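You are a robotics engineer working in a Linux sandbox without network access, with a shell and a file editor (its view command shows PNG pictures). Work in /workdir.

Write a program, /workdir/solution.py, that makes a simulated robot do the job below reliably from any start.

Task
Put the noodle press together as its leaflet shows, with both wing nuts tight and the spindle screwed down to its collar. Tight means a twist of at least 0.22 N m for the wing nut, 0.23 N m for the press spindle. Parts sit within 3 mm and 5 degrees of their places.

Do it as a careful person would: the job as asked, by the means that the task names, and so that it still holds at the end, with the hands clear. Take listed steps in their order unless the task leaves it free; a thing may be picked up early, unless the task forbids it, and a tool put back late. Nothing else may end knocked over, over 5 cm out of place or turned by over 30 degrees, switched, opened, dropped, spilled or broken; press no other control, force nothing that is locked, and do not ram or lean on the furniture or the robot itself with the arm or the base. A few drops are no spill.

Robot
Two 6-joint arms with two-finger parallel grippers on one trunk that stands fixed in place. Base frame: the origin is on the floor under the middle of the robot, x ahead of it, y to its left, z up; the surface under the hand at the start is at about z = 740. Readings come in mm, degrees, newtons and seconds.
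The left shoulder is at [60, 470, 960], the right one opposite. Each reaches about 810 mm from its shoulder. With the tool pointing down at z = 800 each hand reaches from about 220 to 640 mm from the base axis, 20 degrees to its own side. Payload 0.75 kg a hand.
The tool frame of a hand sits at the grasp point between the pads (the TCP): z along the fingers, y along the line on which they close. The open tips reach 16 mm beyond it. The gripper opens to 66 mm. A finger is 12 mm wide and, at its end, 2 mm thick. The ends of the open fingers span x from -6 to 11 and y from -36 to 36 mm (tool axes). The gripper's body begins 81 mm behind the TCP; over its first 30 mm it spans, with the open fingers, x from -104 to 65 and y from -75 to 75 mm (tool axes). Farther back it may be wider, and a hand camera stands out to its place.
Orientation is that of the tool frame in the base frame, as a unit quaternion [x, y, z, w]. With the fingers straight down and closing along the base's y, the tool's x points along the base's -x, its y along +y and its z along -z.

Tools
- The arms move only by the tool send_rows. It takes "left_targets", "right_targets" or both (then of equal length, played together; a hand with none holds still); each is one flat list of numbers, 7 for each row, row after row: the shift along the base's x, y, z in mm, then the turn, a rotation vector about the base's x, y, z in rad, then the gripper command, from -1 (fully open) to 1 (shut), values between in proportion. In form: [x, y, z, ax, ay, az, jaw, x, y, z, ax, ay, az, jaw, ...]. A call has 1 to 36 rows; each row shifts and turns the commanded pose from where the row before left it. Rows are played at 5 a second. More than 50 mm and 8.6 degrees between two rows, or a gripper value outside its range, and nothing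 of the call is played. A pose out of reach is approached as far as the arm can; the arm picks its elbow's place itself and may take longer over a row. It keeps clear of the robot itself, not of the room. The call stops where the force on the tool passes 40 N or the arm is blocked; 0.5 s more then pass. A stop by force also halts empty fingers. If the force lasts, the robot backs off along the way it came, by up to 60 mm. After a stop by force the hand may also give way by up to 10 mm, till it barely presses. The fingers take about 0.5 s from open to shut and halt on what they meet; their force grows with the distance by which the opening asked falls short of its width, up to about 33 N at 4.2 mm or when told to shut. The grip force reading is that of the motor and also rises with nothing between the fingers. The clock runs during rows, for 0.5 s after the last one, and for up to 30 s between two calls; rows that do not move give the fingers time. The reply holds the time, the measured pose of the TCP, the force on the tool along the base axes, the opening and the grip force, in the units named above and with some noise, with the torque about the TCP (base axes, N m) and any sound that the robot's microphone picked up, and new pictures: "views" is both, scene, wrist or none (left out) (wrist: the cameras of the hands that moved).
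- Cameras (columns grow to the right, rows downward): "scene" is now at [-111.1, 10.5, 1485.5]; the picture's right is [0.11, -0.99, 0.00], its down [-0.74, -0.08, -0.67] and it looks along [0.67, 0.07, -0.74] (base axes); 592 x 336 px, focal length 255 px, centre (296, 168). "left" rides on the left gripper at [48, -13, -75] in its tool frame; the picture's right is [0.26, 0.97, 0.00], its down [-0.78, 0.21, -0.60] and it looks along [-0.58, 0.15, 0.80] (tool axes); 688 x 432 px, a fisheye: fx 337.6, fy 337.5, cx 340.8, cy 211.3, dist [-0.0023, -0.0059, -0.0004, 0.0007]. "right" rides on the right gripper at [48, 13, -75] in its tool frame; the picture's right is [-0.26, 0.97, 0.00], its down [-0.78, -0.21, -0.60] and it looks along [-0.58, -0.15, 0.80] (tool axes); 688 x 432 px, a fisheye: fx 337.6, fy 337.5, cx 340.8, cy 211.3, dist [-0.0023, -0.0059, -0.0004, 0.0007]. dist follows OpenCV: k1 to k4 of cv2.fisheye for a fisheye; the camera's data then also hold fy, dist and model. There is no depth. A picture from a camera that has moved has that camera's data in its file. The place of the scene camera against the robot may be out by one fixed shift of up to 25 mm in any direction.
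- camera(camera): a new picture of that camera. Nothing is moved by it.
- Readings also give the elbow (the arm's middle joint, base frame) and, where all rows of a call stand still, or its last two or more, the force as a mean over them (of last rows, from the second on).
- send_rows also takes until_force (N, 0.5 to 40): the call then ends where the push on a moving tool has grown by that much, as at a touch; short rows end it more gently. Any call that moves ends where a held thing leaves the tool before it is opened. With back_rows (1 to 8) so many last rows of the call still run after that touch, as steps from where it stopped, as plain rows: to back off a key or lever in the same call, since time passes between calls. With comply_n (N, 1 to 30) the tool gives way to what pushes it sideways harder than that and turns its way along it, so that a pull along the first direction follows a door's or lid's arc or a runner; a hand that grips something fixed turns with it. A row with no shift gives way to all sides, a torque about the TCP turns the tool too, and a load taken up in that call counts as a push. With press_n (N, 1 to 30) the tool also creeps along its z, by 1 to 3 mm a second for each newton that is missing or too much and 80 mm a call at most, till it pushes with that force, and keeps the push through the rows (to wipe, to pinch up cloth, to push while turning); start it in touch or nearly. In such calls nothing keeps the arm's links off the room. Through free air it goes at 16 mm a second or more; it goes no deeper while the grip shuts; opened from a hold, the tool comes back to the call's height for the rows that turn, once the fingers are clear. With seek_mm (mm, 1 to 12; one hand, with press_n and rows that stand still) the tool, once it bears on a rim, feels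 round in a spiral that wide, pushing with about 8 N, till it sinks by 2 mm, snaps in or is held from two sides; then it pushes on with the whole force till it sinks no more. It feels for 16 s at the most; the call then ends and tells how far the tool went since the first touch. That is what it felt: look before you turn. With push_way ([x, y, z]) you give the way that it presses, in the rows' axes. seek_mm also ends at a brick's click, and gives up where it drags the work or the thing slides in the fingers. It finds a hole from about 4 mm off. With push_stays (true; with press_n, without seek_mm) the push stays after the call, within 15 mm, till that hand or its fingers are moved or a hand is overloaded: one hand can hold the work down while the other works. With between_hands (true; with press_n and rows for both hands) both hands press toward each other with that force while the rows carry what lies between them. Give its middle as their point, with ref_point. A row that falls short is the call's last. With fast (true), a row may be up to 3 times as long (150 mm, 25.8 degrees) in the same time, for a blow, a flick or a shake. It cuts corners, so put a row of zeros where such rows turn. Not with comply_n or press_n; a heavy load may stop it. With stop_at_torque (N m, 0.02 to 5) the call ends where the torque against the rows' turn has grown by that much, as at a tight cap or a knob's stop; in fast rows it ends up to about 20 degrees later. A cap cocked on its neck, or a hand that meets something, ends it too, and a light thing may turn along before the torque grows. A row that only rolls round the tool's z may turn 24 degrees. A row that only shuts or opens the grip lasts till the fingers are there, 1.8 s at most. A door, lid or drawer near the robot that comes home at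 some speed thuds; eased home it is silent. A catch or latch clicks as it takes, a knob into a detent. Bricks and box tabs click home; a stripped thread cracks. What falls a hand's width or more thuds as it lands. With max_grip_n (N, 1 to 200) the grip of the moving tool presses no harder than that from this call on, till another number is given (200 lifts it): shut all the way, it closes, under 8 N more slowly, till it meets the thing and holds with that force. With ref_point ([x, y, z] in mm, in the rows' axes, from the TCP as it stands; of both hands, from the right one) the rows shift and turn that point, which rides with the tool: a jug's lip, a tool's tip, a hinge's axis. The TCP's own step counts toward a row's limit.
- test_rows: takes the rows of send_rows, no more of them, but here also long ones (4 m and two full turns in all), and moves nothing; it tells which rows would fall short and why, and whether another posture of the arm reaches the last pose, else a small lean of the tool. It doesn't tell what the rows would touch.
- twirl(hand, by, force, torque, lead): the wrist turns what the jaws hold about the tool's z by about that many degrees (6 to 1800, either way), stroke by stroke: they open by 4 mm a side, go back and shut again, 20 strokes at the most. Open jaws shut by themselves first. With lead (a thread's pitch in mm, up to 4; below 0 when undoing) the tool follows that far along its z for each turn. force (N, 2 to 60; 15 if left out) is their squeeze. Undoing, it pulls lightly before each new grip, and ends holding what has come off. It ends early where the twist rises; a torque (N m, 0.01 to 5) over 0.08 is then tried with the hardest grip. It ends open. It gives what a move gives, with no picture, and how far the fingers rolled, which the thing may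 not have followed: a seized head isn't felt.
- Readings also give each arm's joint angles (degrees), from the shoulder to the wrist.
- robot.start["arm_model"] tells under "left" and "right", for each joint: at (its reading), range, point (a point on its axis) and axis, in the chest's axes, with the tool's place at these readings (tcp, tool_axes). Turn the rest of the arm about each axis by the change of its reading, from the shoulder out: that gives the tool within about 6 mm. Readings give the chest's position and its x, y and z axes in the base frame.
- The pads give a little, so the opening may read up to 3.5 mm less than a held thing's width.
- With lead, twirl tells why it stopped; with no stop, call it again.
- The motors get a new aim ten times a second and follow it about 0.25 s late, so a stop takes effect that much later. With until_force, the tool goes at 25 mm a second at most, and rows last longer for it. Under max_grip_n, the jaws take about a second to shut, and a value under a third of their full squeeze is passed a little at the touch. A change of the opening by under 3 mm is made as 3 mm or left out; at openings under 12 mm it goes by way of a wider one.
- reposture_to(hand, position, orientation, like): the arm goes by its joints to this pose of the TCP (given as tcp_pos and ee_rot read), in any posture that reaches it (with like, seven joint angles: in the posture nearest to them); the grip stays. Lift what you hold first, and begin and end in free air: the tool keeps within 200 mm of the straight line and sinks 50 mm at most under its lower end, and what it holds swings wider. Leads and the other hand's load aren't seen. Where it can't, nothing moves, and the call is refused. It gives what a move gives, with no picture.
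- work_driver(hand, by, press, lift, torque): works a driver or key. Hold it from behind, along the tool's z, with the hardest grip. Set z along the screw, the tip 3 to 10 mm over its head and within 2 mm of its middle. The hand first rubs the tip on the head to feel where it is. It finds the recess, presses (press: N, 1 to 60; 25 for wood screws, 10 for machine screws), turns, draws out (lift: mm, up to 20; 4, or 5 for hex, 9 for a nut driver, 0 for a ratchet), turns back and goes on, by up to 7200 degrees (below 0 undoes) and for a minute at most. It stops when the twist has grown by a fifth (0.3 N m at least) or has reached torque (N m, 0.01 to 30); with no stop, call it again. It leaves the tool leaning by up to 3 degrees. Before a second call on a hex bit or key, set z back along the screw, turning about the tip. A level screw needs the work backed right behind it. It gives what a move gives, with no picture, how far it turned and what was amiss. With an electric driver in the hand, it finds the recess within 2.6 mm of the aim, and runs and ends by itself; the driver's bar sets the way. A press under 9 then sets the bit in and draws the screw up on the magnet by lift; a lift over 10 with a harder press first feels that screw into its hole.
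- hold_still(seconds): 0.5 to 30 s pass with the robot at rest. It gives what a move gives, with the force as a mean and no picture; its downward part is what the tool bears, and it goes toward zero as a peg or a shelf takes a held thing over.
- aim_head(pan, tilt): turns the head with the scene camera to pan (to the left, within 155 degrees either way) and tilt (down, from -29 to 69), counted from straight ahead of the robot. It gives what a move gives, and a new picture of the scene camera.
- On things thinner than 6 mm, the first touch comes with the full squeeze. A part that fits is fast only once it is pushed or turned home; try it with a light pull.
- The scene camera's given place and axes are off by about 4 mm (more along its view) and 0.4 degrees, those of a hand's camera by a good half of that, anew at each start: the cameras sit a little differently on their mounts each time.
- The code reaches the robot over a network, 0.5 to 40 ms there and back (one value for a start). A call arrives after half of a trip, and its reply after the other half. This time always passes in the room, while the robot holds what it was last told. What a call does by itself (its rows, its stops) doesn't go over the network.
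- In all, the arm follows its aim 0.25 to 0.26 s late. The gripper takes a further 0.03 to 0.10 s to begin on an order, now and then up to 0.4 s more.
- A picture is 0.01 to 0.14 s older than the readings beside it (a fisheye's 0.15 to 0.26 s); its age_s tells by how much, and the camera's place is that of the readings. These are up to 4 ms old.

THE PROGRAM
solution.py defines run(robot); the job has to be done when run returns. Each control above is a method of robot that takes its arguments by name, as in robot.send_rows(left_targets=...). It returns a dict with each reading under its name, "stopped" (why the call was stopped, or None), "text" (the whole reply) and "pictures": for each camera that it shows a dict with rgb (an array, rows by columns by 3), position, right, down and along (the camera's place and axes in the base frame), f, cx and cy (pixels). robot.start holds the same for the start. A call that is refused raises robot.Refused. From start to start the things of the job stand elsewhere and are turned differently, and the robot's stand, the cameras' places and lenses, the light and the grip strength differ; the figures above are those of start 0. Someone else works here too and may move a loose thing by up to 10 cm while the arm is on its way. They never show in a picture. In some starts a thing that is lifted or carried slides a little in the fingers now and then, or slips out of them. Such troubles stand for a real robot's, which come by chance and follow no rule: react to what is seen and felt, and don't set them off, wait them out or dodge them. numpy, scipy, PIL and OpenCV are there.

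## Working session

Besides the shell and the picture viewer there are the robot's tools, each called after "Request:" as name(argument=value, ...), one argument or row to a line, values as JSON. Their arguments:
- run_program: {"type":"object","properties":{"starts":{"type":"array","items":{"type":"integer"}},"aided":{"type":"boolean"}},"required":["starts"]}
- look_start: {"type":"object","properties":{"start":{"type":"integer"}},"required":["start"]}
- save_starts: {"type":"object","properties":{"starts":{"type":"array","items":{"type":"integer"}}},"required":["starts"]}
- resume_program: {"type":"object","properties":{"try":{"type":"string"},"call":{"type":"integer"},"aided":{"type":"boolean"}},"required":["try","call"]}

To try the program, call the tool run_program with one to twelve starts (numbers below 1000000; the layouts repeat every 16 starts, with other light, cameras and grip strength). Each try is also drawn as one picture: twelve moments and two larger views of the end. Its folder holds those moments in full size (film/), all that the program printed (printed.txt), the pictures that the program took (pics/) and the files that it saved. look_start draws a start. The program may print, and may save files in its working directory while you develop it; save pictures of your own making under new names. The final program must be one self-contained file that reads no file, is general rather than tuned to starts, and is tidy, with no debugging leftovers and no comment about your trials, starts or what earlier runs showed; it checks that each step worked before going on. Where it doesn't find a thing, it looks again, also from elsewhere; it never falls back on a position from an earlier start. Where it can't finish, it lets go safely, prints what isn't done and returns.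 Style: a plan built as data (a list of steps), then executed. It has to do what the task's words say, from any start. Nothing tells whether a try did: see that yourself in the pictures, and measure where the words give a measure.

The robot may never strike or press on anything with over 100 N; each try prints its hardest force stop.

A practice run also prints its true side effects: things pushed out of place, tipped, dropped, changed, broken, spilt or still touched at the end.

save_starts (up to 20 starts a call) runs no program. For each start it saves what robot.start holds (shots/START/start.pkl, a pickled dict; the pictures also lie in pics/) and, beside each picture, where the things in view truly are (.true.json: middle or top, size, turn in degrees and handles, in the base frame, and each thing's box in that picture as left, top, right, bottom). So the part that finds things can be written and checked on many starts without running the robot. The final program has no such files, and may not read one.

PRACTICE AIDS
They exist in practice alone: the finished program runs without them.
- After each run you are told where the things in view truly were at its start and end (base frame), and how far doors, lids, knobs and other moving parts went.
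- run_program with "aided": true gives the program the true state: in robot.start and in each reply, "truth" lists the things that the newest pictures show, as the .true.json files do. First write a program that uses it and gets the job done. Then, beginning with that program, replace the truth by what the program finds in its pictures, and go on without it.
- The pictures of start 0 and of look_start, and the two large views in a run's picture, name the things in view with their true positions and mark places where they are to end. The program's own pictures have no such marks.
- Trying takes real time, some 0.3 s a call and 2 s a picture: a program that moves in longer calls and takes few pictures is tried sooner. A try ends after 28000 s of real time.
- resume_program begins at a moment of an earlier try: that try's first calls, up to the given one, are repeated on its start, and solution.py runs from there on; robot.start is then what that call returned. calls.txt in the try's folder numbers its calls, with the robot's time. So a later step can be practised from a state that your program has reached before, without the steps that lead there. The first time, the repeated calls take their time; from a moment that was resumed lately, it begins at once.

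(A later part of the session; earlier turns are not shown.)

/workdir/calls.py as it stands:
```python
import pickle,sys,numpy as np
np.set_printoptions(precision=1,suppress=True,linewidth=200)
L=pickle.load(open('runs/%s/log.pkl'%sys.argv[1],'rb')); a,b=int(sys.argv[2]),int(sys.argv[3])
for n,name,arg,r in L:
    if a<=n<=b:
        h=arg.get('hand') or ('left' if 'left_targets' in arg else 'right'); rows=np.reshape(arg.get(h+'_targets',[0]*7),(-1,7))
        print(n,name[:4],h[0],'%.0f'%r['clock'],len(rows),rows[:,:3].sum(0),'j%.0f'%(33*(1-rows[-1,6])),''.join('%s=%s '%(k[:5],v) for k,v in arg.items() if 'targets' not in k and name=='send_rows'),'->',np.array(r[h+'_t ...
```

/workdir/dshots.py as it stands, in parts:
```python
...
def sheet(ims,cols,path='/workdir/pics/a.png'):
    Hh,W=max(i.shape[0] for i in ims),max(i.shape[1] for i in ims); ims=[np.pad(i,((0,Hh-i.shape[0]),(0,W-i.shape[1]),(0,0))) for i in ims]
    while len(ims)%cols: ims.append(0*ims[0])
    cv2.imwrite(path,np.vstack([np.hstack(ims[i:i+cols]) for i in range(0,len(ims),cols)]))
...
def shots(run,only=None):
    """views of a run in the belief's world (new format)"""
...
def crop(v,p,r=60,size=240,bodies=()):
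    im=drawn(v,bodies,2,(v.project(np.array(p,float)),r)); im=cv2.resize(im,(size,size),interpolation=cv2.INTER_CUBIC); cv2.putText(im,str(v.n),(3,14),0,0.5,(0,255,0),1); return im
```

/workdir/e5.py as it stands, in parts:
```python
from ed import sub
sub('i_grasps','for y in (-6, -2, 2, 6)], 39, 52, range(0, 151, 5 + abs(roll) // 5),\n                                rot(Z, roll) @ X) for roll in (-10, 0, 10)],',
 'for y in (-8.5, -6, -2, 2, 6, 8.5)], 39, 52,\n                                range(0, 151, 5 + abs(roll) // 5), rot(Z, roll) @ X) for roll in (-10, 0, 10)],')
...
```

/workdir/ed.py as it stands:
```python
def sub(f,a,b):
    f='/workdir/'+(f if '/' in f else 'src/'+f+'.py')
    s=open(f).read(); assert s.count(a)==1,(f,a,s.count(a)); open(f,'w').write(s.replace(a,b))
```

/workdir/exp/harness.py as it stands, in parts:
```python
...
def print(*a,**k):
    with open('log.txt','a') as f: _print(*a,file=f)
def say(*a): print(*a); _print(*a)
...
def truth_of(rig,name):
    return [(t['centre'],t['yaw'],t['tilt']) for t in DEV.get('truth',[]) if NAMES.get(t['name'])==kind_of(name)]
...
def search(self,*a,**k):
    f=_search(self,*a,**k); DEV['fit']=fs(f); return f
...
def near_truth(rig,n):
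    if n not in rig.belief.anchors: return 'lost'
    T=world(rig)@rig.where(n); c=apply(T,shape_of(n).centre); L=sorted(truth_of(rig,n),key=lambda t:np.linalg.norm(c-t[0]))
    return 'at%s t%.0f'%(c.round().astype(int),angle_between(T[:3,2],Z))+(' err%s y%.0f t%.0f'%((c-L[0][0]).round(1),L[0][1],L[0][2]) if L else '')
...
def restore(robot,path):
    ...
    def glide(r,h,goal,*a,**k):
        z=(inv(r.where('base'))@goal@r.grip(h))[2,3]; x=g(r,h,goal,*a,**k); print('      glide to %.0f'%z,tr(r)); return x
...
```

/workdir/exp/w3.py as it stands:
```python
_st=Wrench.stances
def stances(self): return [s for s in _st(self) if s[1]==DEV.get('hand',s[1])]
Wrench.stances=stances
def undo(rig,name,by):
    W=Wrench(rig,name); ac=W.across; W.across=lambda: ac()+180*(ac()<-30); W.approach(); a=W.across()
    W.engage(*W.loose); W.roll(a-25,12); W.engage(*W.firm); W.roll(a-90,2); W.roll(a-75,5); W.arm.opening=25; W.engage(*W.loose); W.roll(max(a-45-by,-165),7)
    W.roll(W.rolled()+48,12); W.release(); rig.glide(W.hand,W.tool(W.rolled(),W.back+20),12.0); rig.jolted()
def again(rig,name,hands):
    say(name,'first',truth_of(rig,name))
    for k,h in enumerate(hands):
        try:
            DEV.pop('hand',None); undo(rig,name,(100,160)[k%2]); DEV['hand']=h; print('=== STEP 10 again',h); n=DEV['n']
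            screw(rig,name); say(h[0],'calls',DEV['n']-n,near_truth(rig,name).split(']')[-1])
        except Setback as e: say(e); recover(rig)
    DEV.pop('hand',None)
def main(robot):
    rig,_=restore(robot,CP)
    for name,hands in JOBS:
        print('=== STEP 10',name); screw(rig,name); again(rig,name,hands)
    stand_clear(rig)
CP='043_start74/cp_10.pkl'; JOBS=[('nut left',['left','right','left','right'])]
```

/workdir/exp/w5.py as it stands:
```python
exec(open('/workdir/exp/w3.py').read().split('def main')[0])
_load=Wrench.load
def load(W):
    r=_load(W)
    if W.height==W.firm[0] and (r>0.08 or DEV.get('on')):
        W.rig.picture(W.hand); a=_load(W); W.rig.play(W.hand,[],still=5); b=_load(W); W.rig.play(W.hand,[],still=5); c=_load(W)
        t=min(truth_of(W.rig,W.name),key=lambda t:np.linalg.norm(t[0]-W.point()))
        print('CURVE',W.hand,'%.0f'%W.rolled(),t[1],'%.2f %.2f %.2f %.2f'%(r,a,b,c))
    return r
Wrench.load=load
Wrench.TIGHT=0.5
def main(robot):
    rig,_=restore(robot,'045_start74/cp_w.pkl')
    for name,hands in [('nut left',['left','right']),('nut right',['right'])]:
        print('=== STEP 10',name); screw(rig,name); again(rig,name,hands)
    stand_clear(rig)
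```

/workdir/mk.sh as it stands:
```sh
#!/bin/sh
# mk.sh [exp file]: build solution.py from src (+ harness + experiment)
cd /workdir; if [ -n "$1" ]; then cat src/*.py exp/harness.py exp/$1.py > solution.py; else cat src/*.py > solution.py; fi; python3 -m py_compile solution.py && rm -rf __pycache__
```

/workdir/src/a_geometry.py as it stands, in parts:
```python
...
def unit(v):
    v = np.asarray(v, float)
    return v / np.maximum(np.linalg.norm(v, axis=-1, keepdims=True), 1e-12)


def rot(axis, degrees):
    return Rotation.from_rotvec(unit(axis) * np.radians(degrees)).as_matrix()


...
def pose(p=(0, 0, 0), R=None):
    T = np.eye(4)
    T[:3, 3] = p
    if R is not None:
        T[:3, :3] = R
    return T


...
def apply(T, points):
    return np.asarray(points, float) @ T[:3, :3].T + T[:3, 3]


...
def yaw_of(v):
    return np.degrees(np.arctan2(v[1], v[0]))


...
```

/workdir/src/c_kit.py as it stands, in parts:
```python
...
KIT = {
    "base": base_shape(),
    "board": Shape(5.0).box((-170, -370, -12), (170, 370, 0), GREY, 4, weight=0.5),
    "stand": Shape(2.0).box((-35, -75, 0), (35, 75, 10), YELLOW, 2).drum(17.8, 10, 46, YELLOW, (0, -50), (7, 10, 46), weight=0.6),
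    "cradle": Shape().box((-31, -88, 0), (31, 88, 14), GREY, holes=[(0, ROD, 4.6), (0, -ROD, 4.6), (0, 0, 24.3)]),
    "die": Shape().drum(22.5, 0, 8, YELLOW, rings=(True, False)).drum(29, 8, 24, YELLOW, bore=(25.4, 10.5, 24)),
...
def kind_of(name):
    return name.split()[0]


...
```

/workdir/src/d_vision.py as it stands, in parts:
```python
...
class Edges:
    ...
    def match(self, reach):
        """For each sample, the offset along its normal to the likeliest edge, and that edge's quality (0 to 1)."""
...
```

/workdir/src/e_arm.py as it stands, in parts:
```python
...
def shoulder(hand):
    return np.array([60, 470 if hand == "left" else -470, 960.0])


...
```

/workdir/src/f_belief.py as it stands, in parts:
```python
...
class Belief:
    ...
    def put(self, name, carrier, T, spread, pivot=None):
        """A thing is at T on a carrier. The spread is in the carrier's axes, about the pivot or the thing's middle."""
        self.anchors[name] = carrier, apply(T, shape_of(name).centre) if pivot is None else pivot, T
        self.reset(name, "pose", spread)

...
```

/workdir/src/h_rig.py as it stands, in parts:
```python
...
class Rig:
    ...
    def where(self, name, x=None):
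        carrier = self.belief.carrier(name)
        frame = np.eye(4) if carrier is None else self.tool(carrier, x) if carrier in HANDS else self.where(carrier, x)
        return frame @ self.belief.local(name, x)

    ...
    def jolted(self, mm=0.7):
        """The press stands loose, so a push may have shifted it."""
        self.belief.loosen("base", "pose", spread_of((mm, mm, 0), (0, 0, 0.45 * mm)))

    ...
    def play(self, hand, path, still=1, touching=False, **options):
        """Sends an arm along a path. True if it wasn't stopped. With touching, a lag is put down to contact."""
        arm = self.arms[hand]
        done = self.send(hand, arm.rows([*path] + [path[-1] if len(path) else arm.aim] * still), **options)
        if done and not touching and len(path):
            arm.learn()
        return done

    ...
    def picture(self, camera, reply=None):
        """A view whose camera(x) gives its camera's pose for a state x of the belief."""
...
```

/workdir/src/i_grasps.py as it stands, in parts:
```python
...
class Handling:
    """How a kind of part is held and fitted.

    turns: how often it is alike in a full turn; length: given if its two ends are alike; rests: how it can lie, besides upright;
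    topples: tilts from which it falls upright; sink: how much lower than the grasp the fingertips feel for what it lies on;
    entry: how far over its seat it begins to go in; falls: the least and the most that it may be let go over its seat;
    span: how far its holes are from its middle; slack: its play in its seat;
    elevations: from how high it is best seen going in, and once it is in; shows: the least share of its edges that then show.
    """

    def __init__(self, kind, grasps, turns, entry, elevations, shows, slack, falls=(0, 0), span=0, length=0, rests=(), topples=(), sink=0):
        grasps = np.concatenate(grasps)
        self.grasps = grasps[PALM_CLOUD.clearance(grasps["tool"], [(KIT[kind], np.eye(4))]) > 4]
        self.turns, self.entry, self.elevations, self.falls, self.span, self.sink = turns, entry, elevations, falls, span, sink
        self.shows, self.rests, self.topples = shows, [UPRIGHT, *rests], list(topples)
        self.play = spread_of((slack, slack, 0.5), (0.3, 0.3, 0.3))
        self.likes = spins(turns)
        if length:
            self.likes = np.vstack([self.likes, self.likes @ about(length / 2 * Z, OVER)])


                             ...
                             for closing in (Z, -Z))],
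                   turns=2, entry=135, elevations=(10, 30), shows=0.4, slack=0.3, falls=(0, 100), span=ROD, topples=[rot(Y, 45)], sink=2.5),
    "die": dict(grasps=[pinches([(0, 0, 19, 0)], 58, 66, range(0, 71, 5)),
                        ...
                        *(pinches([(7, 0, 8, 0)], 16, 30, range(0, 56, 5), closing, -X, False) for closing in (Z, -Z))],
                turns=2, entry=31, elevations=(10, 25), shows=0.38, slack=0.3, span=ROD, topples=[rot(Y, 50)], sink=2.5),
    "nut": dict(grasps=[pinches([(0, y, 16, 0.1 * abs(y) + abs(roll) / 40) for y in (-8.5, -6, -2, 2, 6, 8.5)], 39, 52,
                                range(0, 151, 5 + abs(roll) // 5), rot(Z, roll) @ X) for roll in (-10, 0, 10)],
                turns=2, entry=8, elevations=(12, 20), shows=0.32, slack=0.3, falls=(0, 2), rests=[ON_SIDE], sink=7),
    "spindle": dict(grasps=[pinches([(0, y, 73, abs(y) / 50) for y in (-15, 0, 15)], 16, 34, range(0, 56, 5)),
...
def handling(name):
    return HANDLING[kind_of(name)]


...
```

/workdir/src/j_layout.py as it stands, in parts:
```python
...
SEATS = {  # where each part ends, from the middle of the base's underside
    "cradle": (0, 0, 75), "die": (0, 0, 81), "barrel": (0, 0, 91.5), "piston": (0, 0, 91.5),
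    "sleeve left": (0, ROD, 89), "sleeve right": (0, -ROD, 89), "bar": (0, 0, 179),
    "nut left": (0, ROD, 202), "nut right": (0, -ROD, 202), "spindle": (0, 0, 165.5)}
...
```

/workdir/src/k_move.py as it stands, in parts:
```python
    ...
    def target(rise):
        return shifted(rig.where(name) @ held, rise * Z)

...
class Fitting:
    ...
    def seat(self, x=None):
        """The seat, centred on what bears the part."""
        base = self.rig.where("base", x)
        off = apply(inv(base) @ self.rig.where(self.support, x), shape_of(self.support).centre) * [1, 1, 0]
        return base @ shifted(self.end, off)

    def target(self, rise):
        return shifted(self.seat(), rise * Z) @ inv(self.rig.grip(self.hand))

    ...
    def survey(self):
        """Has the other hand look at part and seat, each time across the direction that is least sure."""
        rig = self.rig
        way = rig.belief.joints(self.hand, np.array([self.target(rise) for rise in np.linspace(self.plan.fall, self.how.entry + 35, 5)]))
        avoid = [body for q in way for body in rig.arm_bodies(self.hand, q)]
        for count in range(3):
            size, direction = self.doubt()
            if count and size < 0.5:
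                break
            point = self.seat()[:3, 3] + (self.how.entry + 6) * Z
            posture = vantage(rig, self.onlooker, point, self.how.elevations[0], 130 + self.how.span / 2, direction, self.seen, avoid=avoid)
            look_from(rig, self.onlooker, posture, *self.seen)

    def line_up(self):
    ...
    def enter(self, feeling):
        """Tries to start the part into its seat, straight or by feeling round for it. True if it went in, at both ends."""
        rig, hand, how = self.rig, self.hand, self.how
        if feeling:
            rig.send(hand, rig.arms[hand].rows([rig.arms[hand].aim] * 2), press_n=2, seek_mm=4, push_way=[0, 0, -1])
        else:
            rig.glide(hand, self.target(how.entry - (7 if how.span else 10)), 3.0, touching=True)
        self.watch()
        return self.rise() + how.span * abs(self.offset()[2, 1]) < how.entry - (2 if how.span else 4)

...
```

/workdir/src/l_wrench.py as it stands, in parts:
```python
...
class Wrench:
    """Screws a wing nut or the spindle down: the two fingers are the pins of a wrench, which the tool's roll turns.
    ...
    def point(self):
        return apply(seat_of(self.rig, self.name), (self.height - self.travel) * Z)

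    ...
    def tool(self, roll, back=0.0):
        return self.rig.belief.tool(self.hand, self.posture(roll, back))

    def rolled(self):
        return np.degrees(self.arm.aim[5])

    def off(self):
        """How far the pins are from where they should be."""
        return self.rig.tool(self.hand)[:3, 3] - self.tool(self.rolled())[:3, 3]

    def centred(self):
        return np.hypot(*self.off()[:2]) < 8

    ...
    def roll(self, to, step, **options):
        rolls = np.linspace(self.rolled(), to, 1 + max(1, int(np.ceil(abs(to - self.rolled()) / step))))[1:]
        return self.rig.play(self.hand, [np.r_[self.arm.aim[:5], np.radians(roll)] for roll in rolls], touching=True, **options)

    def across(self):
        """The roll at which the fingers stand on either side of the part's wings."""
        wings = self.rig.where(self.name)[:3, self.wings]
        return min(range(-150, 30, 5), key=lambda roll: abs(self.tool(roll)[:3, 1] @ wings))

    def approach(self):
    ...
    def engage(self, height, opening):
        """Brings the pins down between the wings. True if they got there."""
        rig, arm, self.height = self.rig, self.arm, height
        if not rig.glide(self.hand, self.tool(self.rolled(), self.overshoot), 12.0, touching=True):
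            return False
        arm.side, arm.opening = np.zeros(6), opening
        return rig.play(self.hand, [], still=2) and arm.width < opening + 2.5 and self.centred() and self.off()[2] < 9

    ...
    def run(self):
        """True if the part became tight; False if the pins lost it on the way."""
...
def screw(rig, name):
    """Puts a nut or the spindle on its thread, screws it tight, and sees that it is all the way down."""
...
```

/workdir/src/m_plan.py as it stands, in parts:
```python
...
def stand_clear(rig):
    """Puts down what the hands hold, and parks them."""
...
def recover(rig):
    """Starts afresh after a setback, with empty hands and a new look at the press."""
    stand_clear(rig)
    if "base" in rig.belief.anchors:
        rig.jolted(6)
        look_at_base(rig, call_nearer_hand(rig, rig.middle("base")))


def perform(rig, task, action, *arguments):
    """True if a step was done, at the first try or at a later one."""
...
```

```bash
cd /workdir; sed -i "s#045_start74/cp_w.pkl#043_start74/cp_10.pkl#; s#\[('nut left',\['left','right'\]),('nut right',\['right'\])\]#[('nut left',['right']),('nut right',[])]#" exp/w5.py && tail -4 exp/w5.py && ./mk.sh w5
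```

```text
    rig,_=restore(robot,'043_start74/cp_10.pkl')
    for name,hands in [('nut left',['right']),('nut right',[])]:
        print('=== STEP 10',name); screw(rig,name); again(rig,name,hands)
    stand_clear(rig)
```

Request:
resume_program(
  try="043_start74",
  call=315,
  aided=true,
)

```text
start 74: the program ran to its end; ended at 2311 s after 762 calls; force stops 0; side effects: none; picture: runs/047_start74/film.png
truly, at the start (base frame, mm): cradle plate middle [390.0, 265.0, 759.0], turned -91.0 degrees; noodle die middle [633.0, 8.0, 764.0], turned 62.0 degrees; press barrel middle [622.0, 195.0, 789.0], turned -90.0 degrees; piston middle [507.0, 336.0, 769.0], turned 10.0 degrees; spacer sleeve middle [577.0, -257.0, 807.0], turned -90.0 degrees; spacer sleeve middle [577.0, -307.0, 807.0], turned -90.0 degrees; cross bar middle [482.0, 190.0, 760.0], turned -90.0 degrees; wing nut middle [419.0, -137.0, 761.0], turned -76.0 degrees; wing nut middle [374.0, -289.0, 761.0], turned 121.0 degrees; press spindle middle [577.0, -365.0, 803.0], turned 0.0 degrees; press base middle [507.0, -60.0, 857.0], turned -90.0 degrees; noodle press board middle [507.0, -60.0, 746.0], turned -90.0 degrees
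truly, at the end (base frame, mm): cradle plate middle [506.0, -61.0, 834.0], turned -90.0 degrees; noodle die middle [507.0, -60.0, 845.0], turned 110.0 degrees; press barrel middle [508.0, -61.0, 881.0], turned -48.0 degrees; piston middle [507.0, -60.0, 872.0], turned 70.0 degrees; spacer sleeve middle [507.0, 9.0, 886.0], turned -61.0 degrees; spacer sleeve middle [506.0, -130.0, 886.0], turned -61.0 degrees; cross bar middle [506.0, -60.0, 939.0], turned -91.0 degrees; wing nut middle [507.0, 9.0, 958.0], turned 35.0 degrees; wing nut middle [506.0, -131.0, 958.0], turned 51.0 degrees; press spindle middle [576.0, -365.0, 803.0], turned 0.0 degrees; drying stand middle [576.0, -315.0, 775.0], turned -90.0 degrees
nut left first [([507.0, 10.0, 958.0], 47.0, 0), ([375.0, -292.0, 760.0], 121.0, 90)]
r calls 160  y35 t0
nut right first [([507.0, 9.0, 958.0], 35.0, 0), ([506.0, -131.0, 958.0], 51.0, 0)]
real 2391 s, cpu 37, calls 1077, 291 MB
```

```bash
cd /workdir && python3 wr3.py 047; cat > t21.py <<'E'
import numpy as np,re,sys
S=[]
for l in open('/workdir/runs/%s/log.txt'%sys.argv[1]):
    if l.startswith('=== STEP'): S.append([])
    if l.startswith('CURVE'): w=l.split(); S[-1].append([float(x) for x in w[2:]])
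for s in S:
    s=np.array(s)
    if len(s): print('noise',np.std(s[:,2]-s[:,3]).round(3),np.std(s[:,4]-s[:,5]).round(3),' '.join('%.0f:%.0f=%.0f'%(r[0],r[1],100*r[2:].mean()) for r in s))
E
python3 t21.py 047_start74
```

```text
047_start74 
  10: S-1.5,y73 Al22|| 6@125(z-0,20)| 7@125(z-1,14)| 6@125(z-2,10)| X(z0,d3,w24) S-4.4,y-114 Al22| 6@65(z13,12) 9@125(z13,16) S-5.1,y89 Al22|||||| 8@125(z10,9) S-8.6,y94 Al22| F(z2,d1,w19) {-106..-52 rise@-72 max 0.49@-52 d8 z5 w23} F(z3,d5,w18) {-68..-52 rise@-62 max 0.68@-54 d6 z5 w19} S-8.9,y47 Al24| F(z3,d1,w21) X(z3,d1,w21) {-4..-4 rise@- max -0.11@-4 d2 z3 w21}|
  10: S-8.9,y146 Ar26| F(z3,d1,w20) X(z3,d1,w20)| 10@64(z3,16) S-9.,y64 Ar26| F(z1,d1,w22) {9..61 rise@35 max 0.71@61 d1 z4 w19} S-9.2,y35
  10: S-0.8,y83 Ar8||||||||||||| 3@25(z-3,-6)! F(z-1,d2,w21) {8..35 rise@24 max 0.65@34 d2 z-1 w23} S-8.7,y51
noise 0.035 0.029 -98:79=8 -74:74=6 -72:73=9 -71:72=5 -69:71=9 -67:69=11 -65:68=9 -63:66=17 -62:65=13 -61:65=19 -60:64=15 -59:63=17 -58:62=19 -57:61=21 -56:60=24 -55:60=23 -54:58=18 -53:58=28 -52:57=28 -68:56=8 -66:56=9 -62:55=14 -61:55=16 -60:55=23 -59:54=23 -58:53=28 -57:53=34 -56:52=36 -55:51=37 -54:50=36 -53:49=44 -52:47=40
noise 0.049 0.039 35:54=15 36:53=15 37:53=10 38:52=12 39:52=10 40:51=13 41:51=10 43:50=14 44:50=15 45:49=16 46:48=18 47:48=16 48:47=23 49:46=26 50:45=24 51:44=33 52:44=32 53:43=32 54:42=31 55:41=31 56:40=36 57:39=33 58:39=37 59:37=41 60:37=38 61:36=38 62:35=40
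noise 0.033 0.048 25:61=17 26:60=24 27:59=32 28:58=28 29:57=34 30:57=30 31:55=31 32:54=32 33:53=39 34:53=34 35:52=40 36:51=42
```

```bash
cd /workdir && python3 - <<'E'
from ed import sub
sub('l_wrench','''        self.roll(max(self.rolled() - 24, -self.LIMIT), 12)
        self.arm.opening = self.clear
''','''        self.slacken(self.rolled() - 24)
        self.arm.opening = self.clear
''')
sub('l_wrench','''    def release(self):''','''    def slacken(self, roll):
        """Rolls with the pins clear of the hub, so that they can't take the part back with them."""
        if self.arm.opening < self.loose[1]:
            self.arm.opening = self.loose[1] + 1
            self.rig.play(self.hand, [])
        self.roll(max(roll, -self.LIMIT), 12)

    def release(self):''')
sub('l_wrench','''            self.arm.opening = self.loose[1] + 2
            self.roll(contact - 18, 12)
''','''            self.slacken(contact - 18)
''')
E
grep -c "left the tool" runs/047_start74/log.txt; grep -B2 -A1 "engage False" runs/047_start74/log.txt | cut -c1-170 | head -14
cat > exp/w6.py <<'E'
def sync(rig,W):
    rig.picture(W.hand); t=min(truth_of(rig,W.name),key=lambda t:np.linalg.norm(t[0]-W.point()))
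    rig.belief.put(W.name,'base',pose(np.array(SEATS[W.name])-7.5*Z,rot(Z,t[1]-yaw_of(rig.where('base')[:3,0]))),handling(W.name).play); return t[1]
def lean(W,tilt,az):
    out=unit((W.point()-shoulder(W.hand))*[1,1,0]); W.lean=rot(np.cross(rot(Z,az)@out,Z),tilt)@np.c_[-out,np.cross(Z,out),-Z]
def up(rig,W): W.release(); rig.glide(W.hand,W.tool(W.rolled(),W.back+20),12.0); rig.jolted()
def undo(rig,W):
    lean(W,8,0); W.across=lambda: Wrench.across(W)+180*(Wrench.across(W)<-50); W.approach(); a=W.across(); del W.across
    W.engage(*W.loose); W.roll(a-35,12); W.roll(a-100,3); W.roll(a-30,12); up(rig,W)
def main(robot):
    rig,_=restore(robot,'043_start74/cp_10.pkl'); name='nut right'
    print('=== STEP 10'); screw(rig,name); W=Wrench(rig,name); W.running=[0.13]; say('first',near_truth(rig,name).split(']')[-1])
    for tilt,az in ((24,0),(24,45),(8,0),(24,-45),(24,70),(24,-70),(8,0)):
        try:
            undo(rig,W); y=sync(rig,W); print('=== STEP 10',tilt,az); lean(W,tilt,az); ys=[]
            for _ in range(3):
                ok=W.run(); ys.append(sync(rig,W))
                if ok: break
            say(tilt,az,'undone to',y,ok,ys)
        except Setback as e: say(e); recover(rig)
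    stand_clear(rig)
E
./mk.sh w6
```

```text
4
      roll True roll 125.1 tq 0.10 w24 tool [ 4.1  2.2 -3.3] F[ 8. -9.  1.]
 #421 send_rows STOPPED stopped in row 2 (left hand): the held thing left the tool; the commanded pose is now the measured one []
    engage False roll -124.8 tq 0.00 w24 tool [2.3 1.8 0.2] F[ 8. -8.  6.] h9.0 
 #426 look left | base 0.63/99 z0.7 | board 0.62/32 z0.8
--
    engage True roll 85.1 tq 0.03 w24 tool [-1.4  1.1  0.3] F[-8.  9. -4.] h9.0 
 #676 send_rows STOPPED stopped in row 2 (left hand): the held thing left the tool; the commanded pose is now the measured one []
    engage False roll 60.3 tq -0.01 w21 tool [-0.3 -1.3  3.4] F[ 8. -8.  6.] h3.5 
      roll True roll -4.5 tq -0.11 w21 tool [1.8 1.  3.2] F[ 4. -4.  2.]
--
    engage True roll -94.7 tq -0.00 w24 tool [0.3 0.3 1. ] F[5. 5. 2.] h9.0 
 #698 send_rows STOPPED stopped in row 2 (right hand): the held thing left the tool; the commanded pose is now the measured one []
    engage False roll -68.1 tq 0.01 w20 tool [-1.1  0.6  2.9] F[7. 9. 5.] h3.5 
    engage True roll -68.1 tq -0.00 w24 tool [0.6 0.6 5.2] F[-8. -8. -2.] h9.0 
```

```bash
cd /workdir && python3 - <<'E'
from ed import sub
sub('l_wrench','''        if not rig.glide(self.hand, self.tool(self.rolled(), self.overshoot), 12.0, touching=True):
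            return False
        arm.side, arm.opening = np.zeros(6), opening
        return rig.play(self.hand, [], still=2) and arm.width < opening + 2.5 and self.centred() and self.off()[2] < 9
''','''        for _ in range(2):  # a call ends early when the part is felt to leave the fingers
            if rig.glide(self.hand, self.tool(self.rolled(), self.overshoot), 12.0, touching=True):
                arm.side, arm.opening = np.zeros(6), opening
                if rig.play(self.hand, [], still=2):
                    return arm.width < opening + 2.5 and self.centred() and self.off()[2] < 9
        return False
''')
sub('l_wrench','''        for _ in range(3):  # a call ends early when the part is felt to leave the fingers
''','''        for _ in range(3):
''')
E
./mk.sh w6
```

```text
(no output)
```

Request:
resume_program(
  try="043_start74",
  call=315,
  aided=true,
)

```text
start 74: the program ran to its end; ended at 1045 s after 31 calls; force stops 0; side effects: press base is still touched; picture: runs/048_start74/film.png
truly, at the start (base frame, mm): cradle plate middle [390.0, 265.0, 759.0], turned -91.0 degrees; noodle die middle [633.0, 8.0, 764.0], turned 62.0 degrees; press barrel middle [622.0, 195.0, 789.0], turned -90.0 degrees; piston middle [507.0, 336.0, 769.0], turned 10.0 degrees; spacer sleeve middle [577.0, -257.0, 807.0], turned -90.0 degrees; spacer sleeve middle [577.0, -307.0, 807.0], turned -90.0 degrees; cross bar middle [482.0, 190.0, 760.0], turned -90.0 degrees; wing nut middle [419.0, -137.0, 761.0], turned -76.0 degrees; wing nut middle [374.0, -289.0, 761.0], turned 121.0 degrees; press spindle middle [577.0, -365.0, 803.0], turned 0.0 degrees; press base middle [507.0, -60.0, 857.0], turned -90.0 degrees; noodle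 press board middle [507.0, -60.0, 746.0], turned -90.0 degrees
truly, at the end (base frame, mm): cradle plate middle [507.0, -60.0, 834.0], turned -90.0 degrees; noodle die middle [507.0, -60.0, 845.0], turned 111.0 degrees; press barrel middle [508.0, -60.0, 881.0], turned -48.0 degrees; piston middle [507.0, -60.0, 872.0], turned 70.0 degrees; spacer sleeve middle [508.0, 10.0, 886.0], turned -61.0 degrees; spacer sleeve middle [508.0, -130.0, 886.0], turned -60.0 degrees; cross bar middle [507.0, -59.0, 939.0], turned -90.0 degrees; wing nut middle [420.0, -140.0, 760.0], turned -76.0 degrees; wing nut middle [691.0, -100.0, 748.0], turned -82.0 degrees; press spindle middle [577.0, -365.0, 803.0], turned 0.0 degrees; press base middle [507.0, -60.0, 857.0], turned -90.0 degrees; noodle press board middle [507.0, -60.0, 746.0], turned -90.0 degrees; drying stand middle [577.0, -315.0, 775.0], turned -90.0 degrees; noodle press leaflet middle [815.0, -131.0, 873.0], turned -88.0 degrees
^^^^^^^^^^^^^^^^^^^^^^^^^^^^^^^^^^^^^^
  File "solution.py", line 1165, in play
    done = self.send(hand, arm.rows([*path] + [path[-1] if len(path) else arm.aim] * still), **options)
  File "solution.py", line 1157, in send
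    raise Lost("the %s has slipped out of the fingers" % name)
<run_path>.Lost: the nut right has slipped out of the fingers

real 89 s, cpu 6, calls 346, 165 MB
```

```bash
cd /workdir && python3 wr3.py 048
```

```text
048_start74 
  10:
```

```bash
cd /workdir && grep -v "^  File\|^    [a-z~^]*[(~^]" runs/048_start74/log.txt | head -24 | cut -c1-190; python3 calls.py 048_start74 338 346 | cut -c1-200
```

```text
=== STEP 10
 #318 look right | base 0.80/157 z1.2 | board 0.76/49 z0.8
 #320 look right | base 0.79/133 z1.0 | board 0.68/21 z0.8 NO
    lay nut right at[ 376 -292  761] t90 err[-0.1  0.3  1.1] y121 t90 dz2.2 
    examine nut right True 
    plan_carry PLAN nut right r 1.7 fall0 pt[ 0  8 16] w39 take 42/20 put 49/-175 
 #322 look right | base 0.00/0 z0.0 NO | board 0.72/23 z0.4 NO | nut right 0.47/74 z0.7 at[ 375 -292  761] t90 err[-0.6  0.1  0.9] y121 t90
 #324 look right | base 0.00/0 z0.0 NO | board 0.74/24 z0.4 NO | nut right 0.43/85 z0.4 at[ 375 -292  761] t90 err[-0.6  0.   0.9] y121 t90
    settle 0.6|6 0.7|-0
    take width 39.2 grip off [ 2.7  0.  -1.9] [ 0.   0.1 -0. ] 
 #335 look right | base 0.44/23 z0.8 NO | nut right 0.51/96 z2.0 at[ 506 -131  994] t1 err[-1.7  1.1  0. ] y109 t2
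 #337 look left | base 0.64/79 z1.4 | nut right 0.40/11 z0.5 at[ 507 -131  994] t1 err[-1.2  1.1  0. ] y109 t2
 #341 look left | base 0.68/121 z1.1 | nut right 0.41/6 z0.3 NO at[ 507 -131  994] t1 err[-1.2  1.1 -0. ] y109 t2
 #343 look left | base 0.67/121 z0.5 | nut right 0.44/7 z0.5 NO at[ 507 -131  994] t1 err[-1.2  1.1 -0.1] y109 t2
    settle 1.8|16 0.0|-1
 #345 look left | base 0.69/119 z0.2 | nut right 0.35/4 z0.0 NO at[ 508 -129  977] t0 err[-1.3  1.2 -0.6] y114 t1
    line_up [-0.   0.1 12.2] [0.3 0.1 0. ] doubt 0.98 
 #346 send_rows STOPPED stopped in row 8 (right hand): the held thing left the tool; the commanded pose is now the measured one []
 #346 ['heard: thud']
Traceback (most recent call last):
338 send l 1024 27 [-160.8  -47.9  -91.7] j66  -> [310.8 -64.7 904.8] F [-4  6  1] w 65.8 
339 send l 1030 27 [ 26.8  23.2 -78.7] j66  -> [337.3 -40.8 827.2] F [-2  6  2] w 65.8 
340 send l 1035 26 [-20.9 -90.2 165. ] j66  -> [ 319.6 -135.5  987.9] F [-1 12  2] w 65.8 
341 send l 1036 1 [0.  0.  0.1] j66 views=wrist  -> [ 319.6 -135.5  987.9] F [-1 12  2] w 65.8 
342 send l 1038 2 [7.8 7.7 7.9] j66  -> [ 322.4 -132.2  983.1] F [  2 -14  -4] w 65.8 
343 send l 1039 1 [0. 0. 0.] j66 views=wrist  -> [ 322.4 -132.1  983. ] F [  1 -14  -3] w 65.8 
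344 send r 1041 10 [  4.7  -2.8 -16.4] j0  -> [ 501.5 -133.9  989.7] F [1 1 3] w 39.0 
345 send l 1042 1 [0. 0. 0.] j66 views=wrist  -> [ 322.4 -132.1  983. ] F [  1 -14  -4] w 65.8 
346 send r 1045 8 [  0.2   0.2 -14.2] j0  -> [ 502.9 -134.6  974.9] F [-2 -2 -1] w 11.8 stopped in row 8 (right hand): the held thing left
```

```bash
cd /workdir && cat > t22.py <<'E'
import re,glob,collections,numpy as np,sys
S=collections.defaultdict(list)
for f in sorted(sum([glob.glob('runs/%s*/log.txt'%p) for p in sys.argv[1:]],[])):
    name=None; doubt=None; seen=''
    for l in open(f):
        m=re.search(r'PLAN (\w+)',l)
        if m: name=m[1]; seen=''
        if l.strip().startswith('take'): seen=''
        if ' look ' in l and name:
            m=re.search(name+r'( \w+)? \d\.\d\d/(\d+) z\S+( NO)?',l)
            if m: seen+=' '+m[2]+('x' if m[3] else '')
        m=re.search(r'line_up.*doubt (\S+)',l)
        if m: doubt=float(m[1]); before=seen
        if doubt is not None and (l.strip().startswith('enter') or 'left the tool' in l):
            S[name].append((doubt,'slip' if 'left the' in l else l.split()[1],f[5:16],before)); doubt=None; seen=''
for k,v in S.items():
    print(k,len(v),'doubt',np.percentile([x[0] for x in v],[10,50,90]).round(2),collections.Counter(x[1] for x in v))
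    for x in v:
        if x[1]!='True' or x[0]>0.8 and k=='nut': print('   ',x)
E
python3 t22.py 038 039 040 041 043 044 045 047 048 | cut -c1-120
```

```text
cradle 29 doubt [0.6  0.69 0.84] Counter({'True': 28, 'False': 1})
    (0.7, 'False', '043_start74', ' 163 343 277 339')
die 57 doubt [0.45 0.52 0.63] Counter({'True': 52, 'False': 5})
    (0.53, 'False', '043_start66', ' 103 71 66')
    (0.4, 'False', '043_start66', ' 94 69 57')
    (0.45, 'False', '043_start66', ' 151 52 44')
    (0.48, 'False', '043_start66', ' 152 46 42')
    (0.52, 'False', '043_start66', ' 112 35 30')
barrel 28 doubt [0.55 0.65 0.74] Counter({'True': 25, 'False': 3})
    (0.73, 'False', '039_start35', ' 141 56 69 68')
    (0.78, 'False', '039_start44', ' 154 67 106 120')
    (0.66, 'False', '039_start44', ' 135 60 90')
piston 23 doubt [0.53 0.63 0.71] Counter({'True': 23})
sleeve 49 doubt [0.57 0.64 0.78] Counter({'True': 46, 'False': 3})
    (0.69, 'False', '038_start17', ' 121 65 103 111')
    (0.8, 'False', '038_start27', ' 38 64 69 80')
    (1.5, 'False', '040_start52', ' 121 25x 24x 24x 28x 29x')
bar 25 doubt [0.71 0.95 1.17] Counter({'True': 22, 'False': 3})
    (0.99, 'False', '038_start22', ' 116 206 272 266 207')
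    (0.93, 'False', '038_start22', ' 113 112 84 69 164')
    (0.89, 'False', '038_start27', ' 249 97 75 78 126')
nut 49 doubt [0.61 0.73 1.07] Counter({'True': 40, 'slip': 5, 'False': 4})
    (0.93, 'True', '038_start17', ' 95 9x 9x 9x 7x')
    (0.82, 'True', '038_start21', ' 95 0x 0x 0x 0x')
    (0.84, 'True', '038_start27', ' 104 6x 0x 4x 0x')
    (0.74, 'False', '038_start30', ' 88 11 11 13')
    (0.78, 'slip', '039_start38', ' 90 18 45 36 41')
    (0.65, 'False', '039_start38', ' 121 23 20')
    (0.79, 'slip', '039_start38', ' 115 21 49 45')
    (0.9, 'True', '039_start40', ' 105 6x 7x 8x 6x')
    (0.66, 'slip', '039_start47', ' 93 22 17')
    (1.09, 'True', '040_start52', ' 88 5x 7x 7x 4x')
    (1.1, 'True', '040_start61', ' 140 7x 9x 9x 8x')
    (0.99, 'True', '041_start49', ' 94 6x 5x 8x 4x')
    (0.67, 'slip', '041_start57', ' 127 16 45 22 17')
    (1.06, 'True', '043_start66', ' 63 7x 6x 7x 5x')
    (0.82, 'True', '043_start73', ' 112 10 59 63 66')
    (1.3, 'True', '043_start74', ' 114 6x 9x 9x 9x')
    (0.92, 'True', '044_start74', ' 111 21 12 13 9x')
    (0.83, 'True', '045_start74', ' 103 15 49 0x 0x')
    (0.85, 'False', '047_start74', ' 101 18 38 8x 0x')
    (1.3, 'False', '047_start74', ' 105 3x 4x 3x 3x')
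    (1.29, 'True', '047_start74', ' 96 1x 2x 1x 1x')
    (0.98, 'slip', '048_start74', ' 96 11 6x 7x 4x')
spindle 17 doubt [0.59 0.68 0.8 ] Counter({'True': 17})
```

```bash
cd /workdir && for r in 039_start38 039_start47 041_start57; do echo $r; grep -A2 -B3 "line_up" runs/$r/log.txt | grep -B4 -A1 "left the tool" | grep -v settle | sed 's/base [^|]*|//' | cut -c1-150; done; python3 - <<'E'
import dshots,re,numpy as np
ims=[]
for run in ['039_start40','040_start52','040_start61','041_start49','043_start66','043_start74','047_start74','048_start74']:
    ns=[int(m[1]) for l in open('/workdir/runs/%s/log.txt'%run) for m in [re.search(r'#(\d+) look .*nut \w+ \S+/\d z\S+ NO at\[.* 9[789]\d\]',l)] if m]
    ns=[ns[0],ns[-1]] if run[:3]>='047' else ns[-1:]
    V=dshots.shots(run,ns)
    for n in ns:
        v=V[n]; T=max((T for k,T in v.things.items() if k.startswith('nut')),key=lambda T:T[2,3]); p=dshots.apply(T,10*dshots.Z)
        print(run,n,np.linalg.norm(p-v.pose[:3,3]).round())
        ims.append(dshots.crop(v,p,70,240,[(dshots.KIT['nut'],T)]))
dshots.sheet(ims,5)
E
```

```text
039_start38
 #364 look right |  nut left 0.41/36 z0.4 at[509  10 981] t1 err[ 0.6  0.1 -1.9] y16 t2
 #368 look right |  nut left 0.46/41 z0.4 at[507  10 978] t0 err[ 0.9  0.3 -2.1] y16 t2
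    line_up [ 0.4 -0.3 12.6] [0.2 0.1 0. ] doubt 0.78 
 #369 send_rows STOPPED stopped in row 8 (left hand): the held thing left the tool; the commanded pose is now the measured one []
 [10 #369 the nut left has slipped out of the fingers]
--
 #552 look left |  nut right 0.42/49 z0.4 at[ 508 -131  992] t9 err[ 0.4  0.3 -1.5] y-177 t10
 #555 look left |  nut right 0.42/45 z1.6 at[ 507 -130  980] t1 err[ 0.4  0.2 -0.4] y-178 t1
    line_up [-0.1 -0.  14.4] [ 0.5 -0.1 -0. ] doubt 0.79 
 #557 send_rows STOPPED stopped in row 1 (right hand): the held thing left the tool; the commanded pose is now the measured one []
 #557 look left |  nut right 0.21/21 z0.3 NO at[ 506 -127  964] t0 err[-0.6  3.  -1.1] y-153 t0
039_start47
 #340 look right |  nut left 0.61/22 z0.6 at[407 108 993] t2 err[-0.5  0.3 -0.4] y-47 t2
 #344 look right |  nut left 0.59/17 z0.3 at[407 110 978] t0 err[-1.1  0.3 -0.3] y-48 t2
    line_up [-0.3  0.4 12.4] [-0.3  0.2 -0.1] doubt 0.66 
 #345 send_rows STOPPED stopped in row 8 (left hand): the held thing left the tool; the commanded pose is now the measured one []
 [10 #345 the nut left has slipped out of the fingers]
041_start57
 #775 look left |  nut right 0.44/22 z0.1 at[ 464 -133 1000] t3 err[-0.1  0.1 -1. ] y-87 t3
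 #778 look left |  nut right 0.63/17 z0.1 at[ 457 -130  977] t0 err[ 0.2  0.2 -1.4] y-88 t0
    line_up [-0.3  0.1 11.3] [ 0.2  0.2 -0.3] doubt 0.67 
 #779 send_rows STOPPED stopped in row 8 (right hand): the held thing left the tool; the commanded pose is now the measured one []
 [11 #779 the nut right has slipped out of the fingers]
039_start40 363 159.0
040_start52 499 206.0
040_start61 346 160.0
041_start49 713 210.0
043_start66 1703 273.0
043_start74 529 159.0
047_start74 342 166.0
047_start74 889 204.0
048_start74 341 272.0
048_start74 345 271.0
```

View /workdir/pics/a.png

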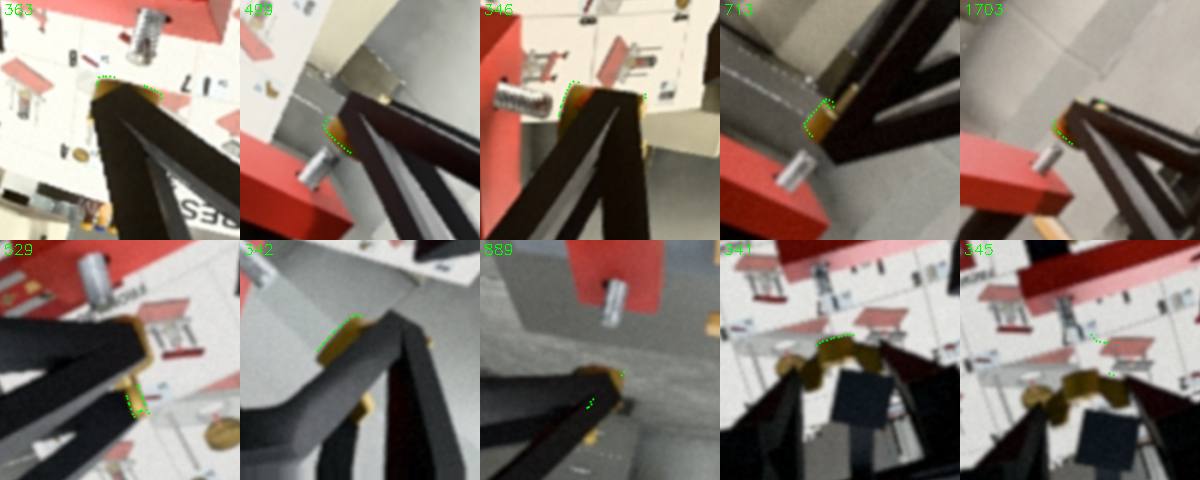

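```bash
cd /workdir && for r in 039_start38:369 039_start47:345 041_start57:779; do n=${r#*:}; r=${r%:*}; echo $r; grep -B22 -A8 "#$n send_rows STOPPED" runs/$r/log.txt | grep -E "PLAN|take w|heard|seen_in|lay" | cut -c1-150; python3 calls.py $r $((n-2)) $n | cut -c1-110; done; grep -A1 "line_up" runs/0{38,39,40,43}*/log.txt | grep -v line_up >/dev/null; python3 - <<'E'
import re,glob
for f in sorted(glob.glob('/workdir/runs/0[34]*/log.txt')):
    if int(f[14:17])<39: continue
    name=None;out=[]
    for l in open(f):
        m=re.search(r'PLAN (\w+).*(pt\[.*?\]).*put (\d+)',l)
        if m: name,pt,put=m.groups()
        m=re.match(r' *enter (\w+) feel=\w+ off \[(.*?)\] \[(.*?)\]',l)
        if m and name=='nut': out.append('%s%s %s z%s r%s'%(pt[2:].replace(' ','.'),put,m[1][0],m[2].split()[2],m[3].split()[0]))
    if out: print(f[14:25],' | '.join(out))
E
```

```text
039_start38
    take width 19.2 grip off [ 1.6  0.  -4.8] [ 0.   0.2 -0. ] 
    lay nut left at[375 -76 761] t90 err[-0.1  0.4  1.1] y-89 t90 dz3.0 
    plan_carry PLAN nut left l 1.7 fall0 pt[ 0 -6 16] w39 take 49/173 put 42/95 
    take width 39.1 grip off [ 0.2  0.  -2.4] [-0.   0.6  0. ] 
    seen_in_seat nut left [-0.1 -0.4 -1.2] [-1.  -0.1 25.9] at[507  10 964] t0 err[ 0.2  0.  -0.9] y24 t0 
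367 send l 1100 10 [-2.6 -0.2 -4.6] j0  -> [507.   26.3 990.9] F [1 0 3] w 38.8 
368 send r 1101 1 [0. 0. 0.] j66 views=wrist  -> [428.8 -16.9 956.9] F [ 2  3 -4] w 65.7 
369 send l 1104 8 [  1.1  -0.4 -14.6] j0  -> [512.6  29.1 977.4] F [ 0 -1  2] w 27.0 stopped in row 8 (left ha
039_start47
    seen_in_seat bar [-0.7  0.1 -1.7] [-0.2 -0.4  0.3] at[407  40 939] t0 err[-0.2  0.3  0. ] y90 t0 
    lay nut left at[281  88 761] t90 err[-0.5 -0.1  1. ] y101 t90 dz2.8 
    plan_carry PLAN nut left l 2.0 fall0 pt[ 0 -6 16] w39 take 10/63 put 84/56 
    take width 39.2 grip off [ 0.7  0.  -3.4] [ 0.  0. -0.] 
    seen_in_seat nut left [-0.   0.5 -1. ] [ -0.2  -1.2 115.8] at[408 110 964] t0 err[ 1.3  0.2 -0.7] y-66 t0 
343 send l 1019 10 [-0.2 -0.9 -0.3] j0  -> [418.8 119.8 983.7] F [ 1 -1  2] w 39.2 
344 send r 1020 1 [0. 0. 0.] j66 views=wrist  -> [492.5  84.  982.5] F [-9 -8  0] w 66.0 
345 send l 1023 8 [  3.9   4.  -14.7] j0  -> [416.4 125.3 969.5] F [ 0  3 -1] w 26.8 stopped in row 8 (left ha
041_start57
    lay nut right at[ 419 -393  761] t91 err[ 0.4 -0.3  1.1] y127 t90 dz3.0 
    plan_carry PLAN nut right r 2.1 fall0 pt[ 0  6 16] w39 take 49/-149 put 42/170 
    take width 39.1 grip off [-1.3  0.  -5.8] [ 0.  -1.2 -0. ] 
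    seen_in_seat nut right [ 0.3  0.4 -1.4] [  0.1  -1.2 135.6] at[ 457 -130  964] t0 err[ 0.2 -0.2 -1.2] y-46 t0 
777 send r 2472 10 [ 0.2 -0.8 -2.2] j0  -> [ 449.8 -121.5  991. ] F [ 0 -1  2] w 38.8 
778 send l 2473 1 [0. 0. 0.] j66 views=wrist  -> [ 286.2 -131.3 1001.4] F [-1  7  2] w 65.7 
779 send r 2476 8 [  0.1   0.8 -13.6] j0  -> [ 450.8 -119.   977.8] F [ 0  0 -2] w 27.7 stopped in row 8 (righ
039_start35 [.0.-6.16]70 T z-0.4 r-0.6 | [.0.-6.16]42 T z-1.4 r-0.5
039_start38 [.0.-6.16]42 F z5.2 r0.9 | [.0.-6.16]42 T z-1.4 r0.1
039_start40 [.0.-6.16]42 T z-1.7 r-0.2 | [.0.-6.16]84 T z-0.4 r0.1
039_start44 [.0.-6.16]77 T z-0.4 r0.4 | [.0.-6.16]84 T z-1.2 r-0.5
039_start47 [.0.-6.16]42 T z-0.2 r0.
040_start32 [.0.-6.16]77 T z-0.6 r-1. | [.0.-2.16]40 T z-0. r-0.4
040_start52 [.0..6.16]84 T z0.2 r1. | [.0.-6.16]84 T z1.4 r0.3
040_start55 [.0.-6.16]42 T z-0.9 r-0.5 | [.0..6.16]84 T z-1.1 r0.5
040_start61 [.0.-6.16]84 T z-0.4 r-0.2 | [.0..6.16]80 T z-0.9 r-0.5
041_start49 [.0.-6.16]49 T z-1.2 r-0.6 | [.0..2.16]15 T z-0.6 r0.
041_start57 [.0.-6.16]42 T z-1.6 r0.5
043_start65 [.0..2.16]45 T z0.1 r-0.3 | [.0..6.16]56 T z-1. r-0.3
043_start66 [.0.-6.16]35 T z-0.9 r-0.2 | [.0.-6.16]84 T z0.1 r0.2
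043_start70 [.0.-6.16]42 T z-1. r0.2 | [.0.-6.16]42 T z-1.1 r-0.
043_start73 [.0.-2.16]25 T z0.7 r-0. | [.0..6.16]84 T z-1.3 r0.1
043_start74 [.0..6.16]77 T z-1.1 r-0.1 | [.0..6.16]84 T z-0.2 r-0.6
044_start74 [.0..8.16]77 T z-1.4 r-0.3
045_start74 [.0..8.16]77 T z0.1 r-0.2
047_start74 [.0..8.16]77 F z5.3 r-0.5 | [.0..8.16]77 T z-0.3 r-0.3 | [.0..8.16]49 F z5.6 r-0.7 | [.0..8.16]49 T z2.2 r-0.4
```

```bash
cd /workdir && python3 - <<'E'
from ed import sub
sub('k_move','''            point = self.seat()[:3, 3] + (self.how.entry + 6) * Z
''','''            point = self.seat()[:3, 3] + (self.how.entry + 6) * Z
            if kind_of(self.name) == "nut":  # a finger could hide all of it
                point = apply(rig.where(self.name), 5 * Z)
''')
sub('k_move','self.target(how.entry - (7 if how.span else 10))','self.target(how.entry - how.start)')
sub('i_grasps','''    entry: how far over its seat it begins to go in; falls: the least and the most that it may be let go over its seat;
    span: how far its holes are from its middle; slack: its play in its seat;
''','''    entry: how far over its seat it begins to go in; start: how far it is sent in at first; slack: its play in its seat;
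    falls: the least and the most that it may be let go over its seat; span: how far its holes are from its middle;
''')
sub('i_grasps','falls=(0, 0), span=0, length=0, rests=(), topples=(), sink=0):','start=10, falls=(0, 0), span=0, length=0, rests=(),\n                 topples=(), sink=0):')
sub('i_grasps','self.shows, self.rests, self.topples = shows,','self.start, self.shows, self.rests, self.topples = start, shows,')
sub('i_grasps','turns=2, entry=135,','turns=2, entry=135, start=7,')
sub('i_grasps','turns=2, entry=31,','turns=2, entry=31, start=7,')
sub('i_grasps','turns=2, entry=8,','turns=2, entry=8, start=7.5,')
sub('exp/w6.py',"screw(rig,name); W=","perform(rig,'nut',screw,name); W=")
E
./mk.sh w6
```

```text
(no output)
```

Request:
resume_program(
  try="043_start74",
  call=315,
  aided=true,
)

```text
start 74: the program ran to its end; ended at 1944 s after 696 calls; force stops 0; side effects: none; picture: runs/049_start74/film.png
truly, at the start (base frame, mm): cradle plate middle [390.0, 265.0, 759.0], turned -91.0 degrees; noodle die middle [633.0, 8.0, 764.0], turned 62.0 degrees; press barrel middle [622.0, 195.0, 789.0], turned -90.0 degrees; piston middle [507.0, 336.0, 769.0], turned 10.0 degrees; spacer sleeve middle [577.0, -257.0, 807.0], turned -90.0 degrees; spacer sleeve middle [577.0, -307.0, 807.0], turned -90.0 degrees; cross bar middle [482.0, 190.0, 760.0], turned -90.0 degrees; wing nut middle [419.0, -137.0, 761.0], turned -76.0 degrees; wing nut middle [374.0, -289.0, 761.0], turned 121.0 degrees; press spindle middle [577.0, -365.0, 803.0], turned 0.0 degrees; press base middle [507.0, -60.0, 857.0], turned -90.0 degrees; noodle press board middle [507.0, -60.0, 746.0], turned -90.0 degrees
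truly, at the end (base frame, mm): cradle plate middle [506.0, -60.0, 834.0], turned -90.0 degrees; noodle die middle [506.0, -60.0, 845.0], turned 110.0 degrees; press barrel middle [507.0, -61.0, 881.0], turned -48.0 degrees; spacer sleeve middle [507.0, 9.0, 886.0], turned -61.0 degrees; spacer sleeve middle [506.0, -130.0, 886.0], turned -61.0 degrees; cross bar middle [507.0, -60.0, 939.0], turned -91.0 degrees; wing nut middle [419.0, -140.0, 760.0], turned -76.0 degrees; wing nut middle [506.0, -130.0, 958.0], turned 57.0 degrees; press spindle middle [576.0, -365.0, 803.0], turned 0.0 degrees; drying stand middle [576.0, -315.0, 775.0], turned -90.0 degrees
first  y57 t0
24 0 undone to 108.0 True [51.0]
24 45 undone to 106.0 True [54.0]
8 0 undone to 105.0 True [60.0]
24 -45 undone to 110.0 True [56.0]
24 70 undone to 110.0 True [63.0]
24 -70 undone to 116.0 True [65.0]
8 0 undone to 126.0 True [57.0]
real 1661 s, cpu 21, calls 1011, 192 MB
```

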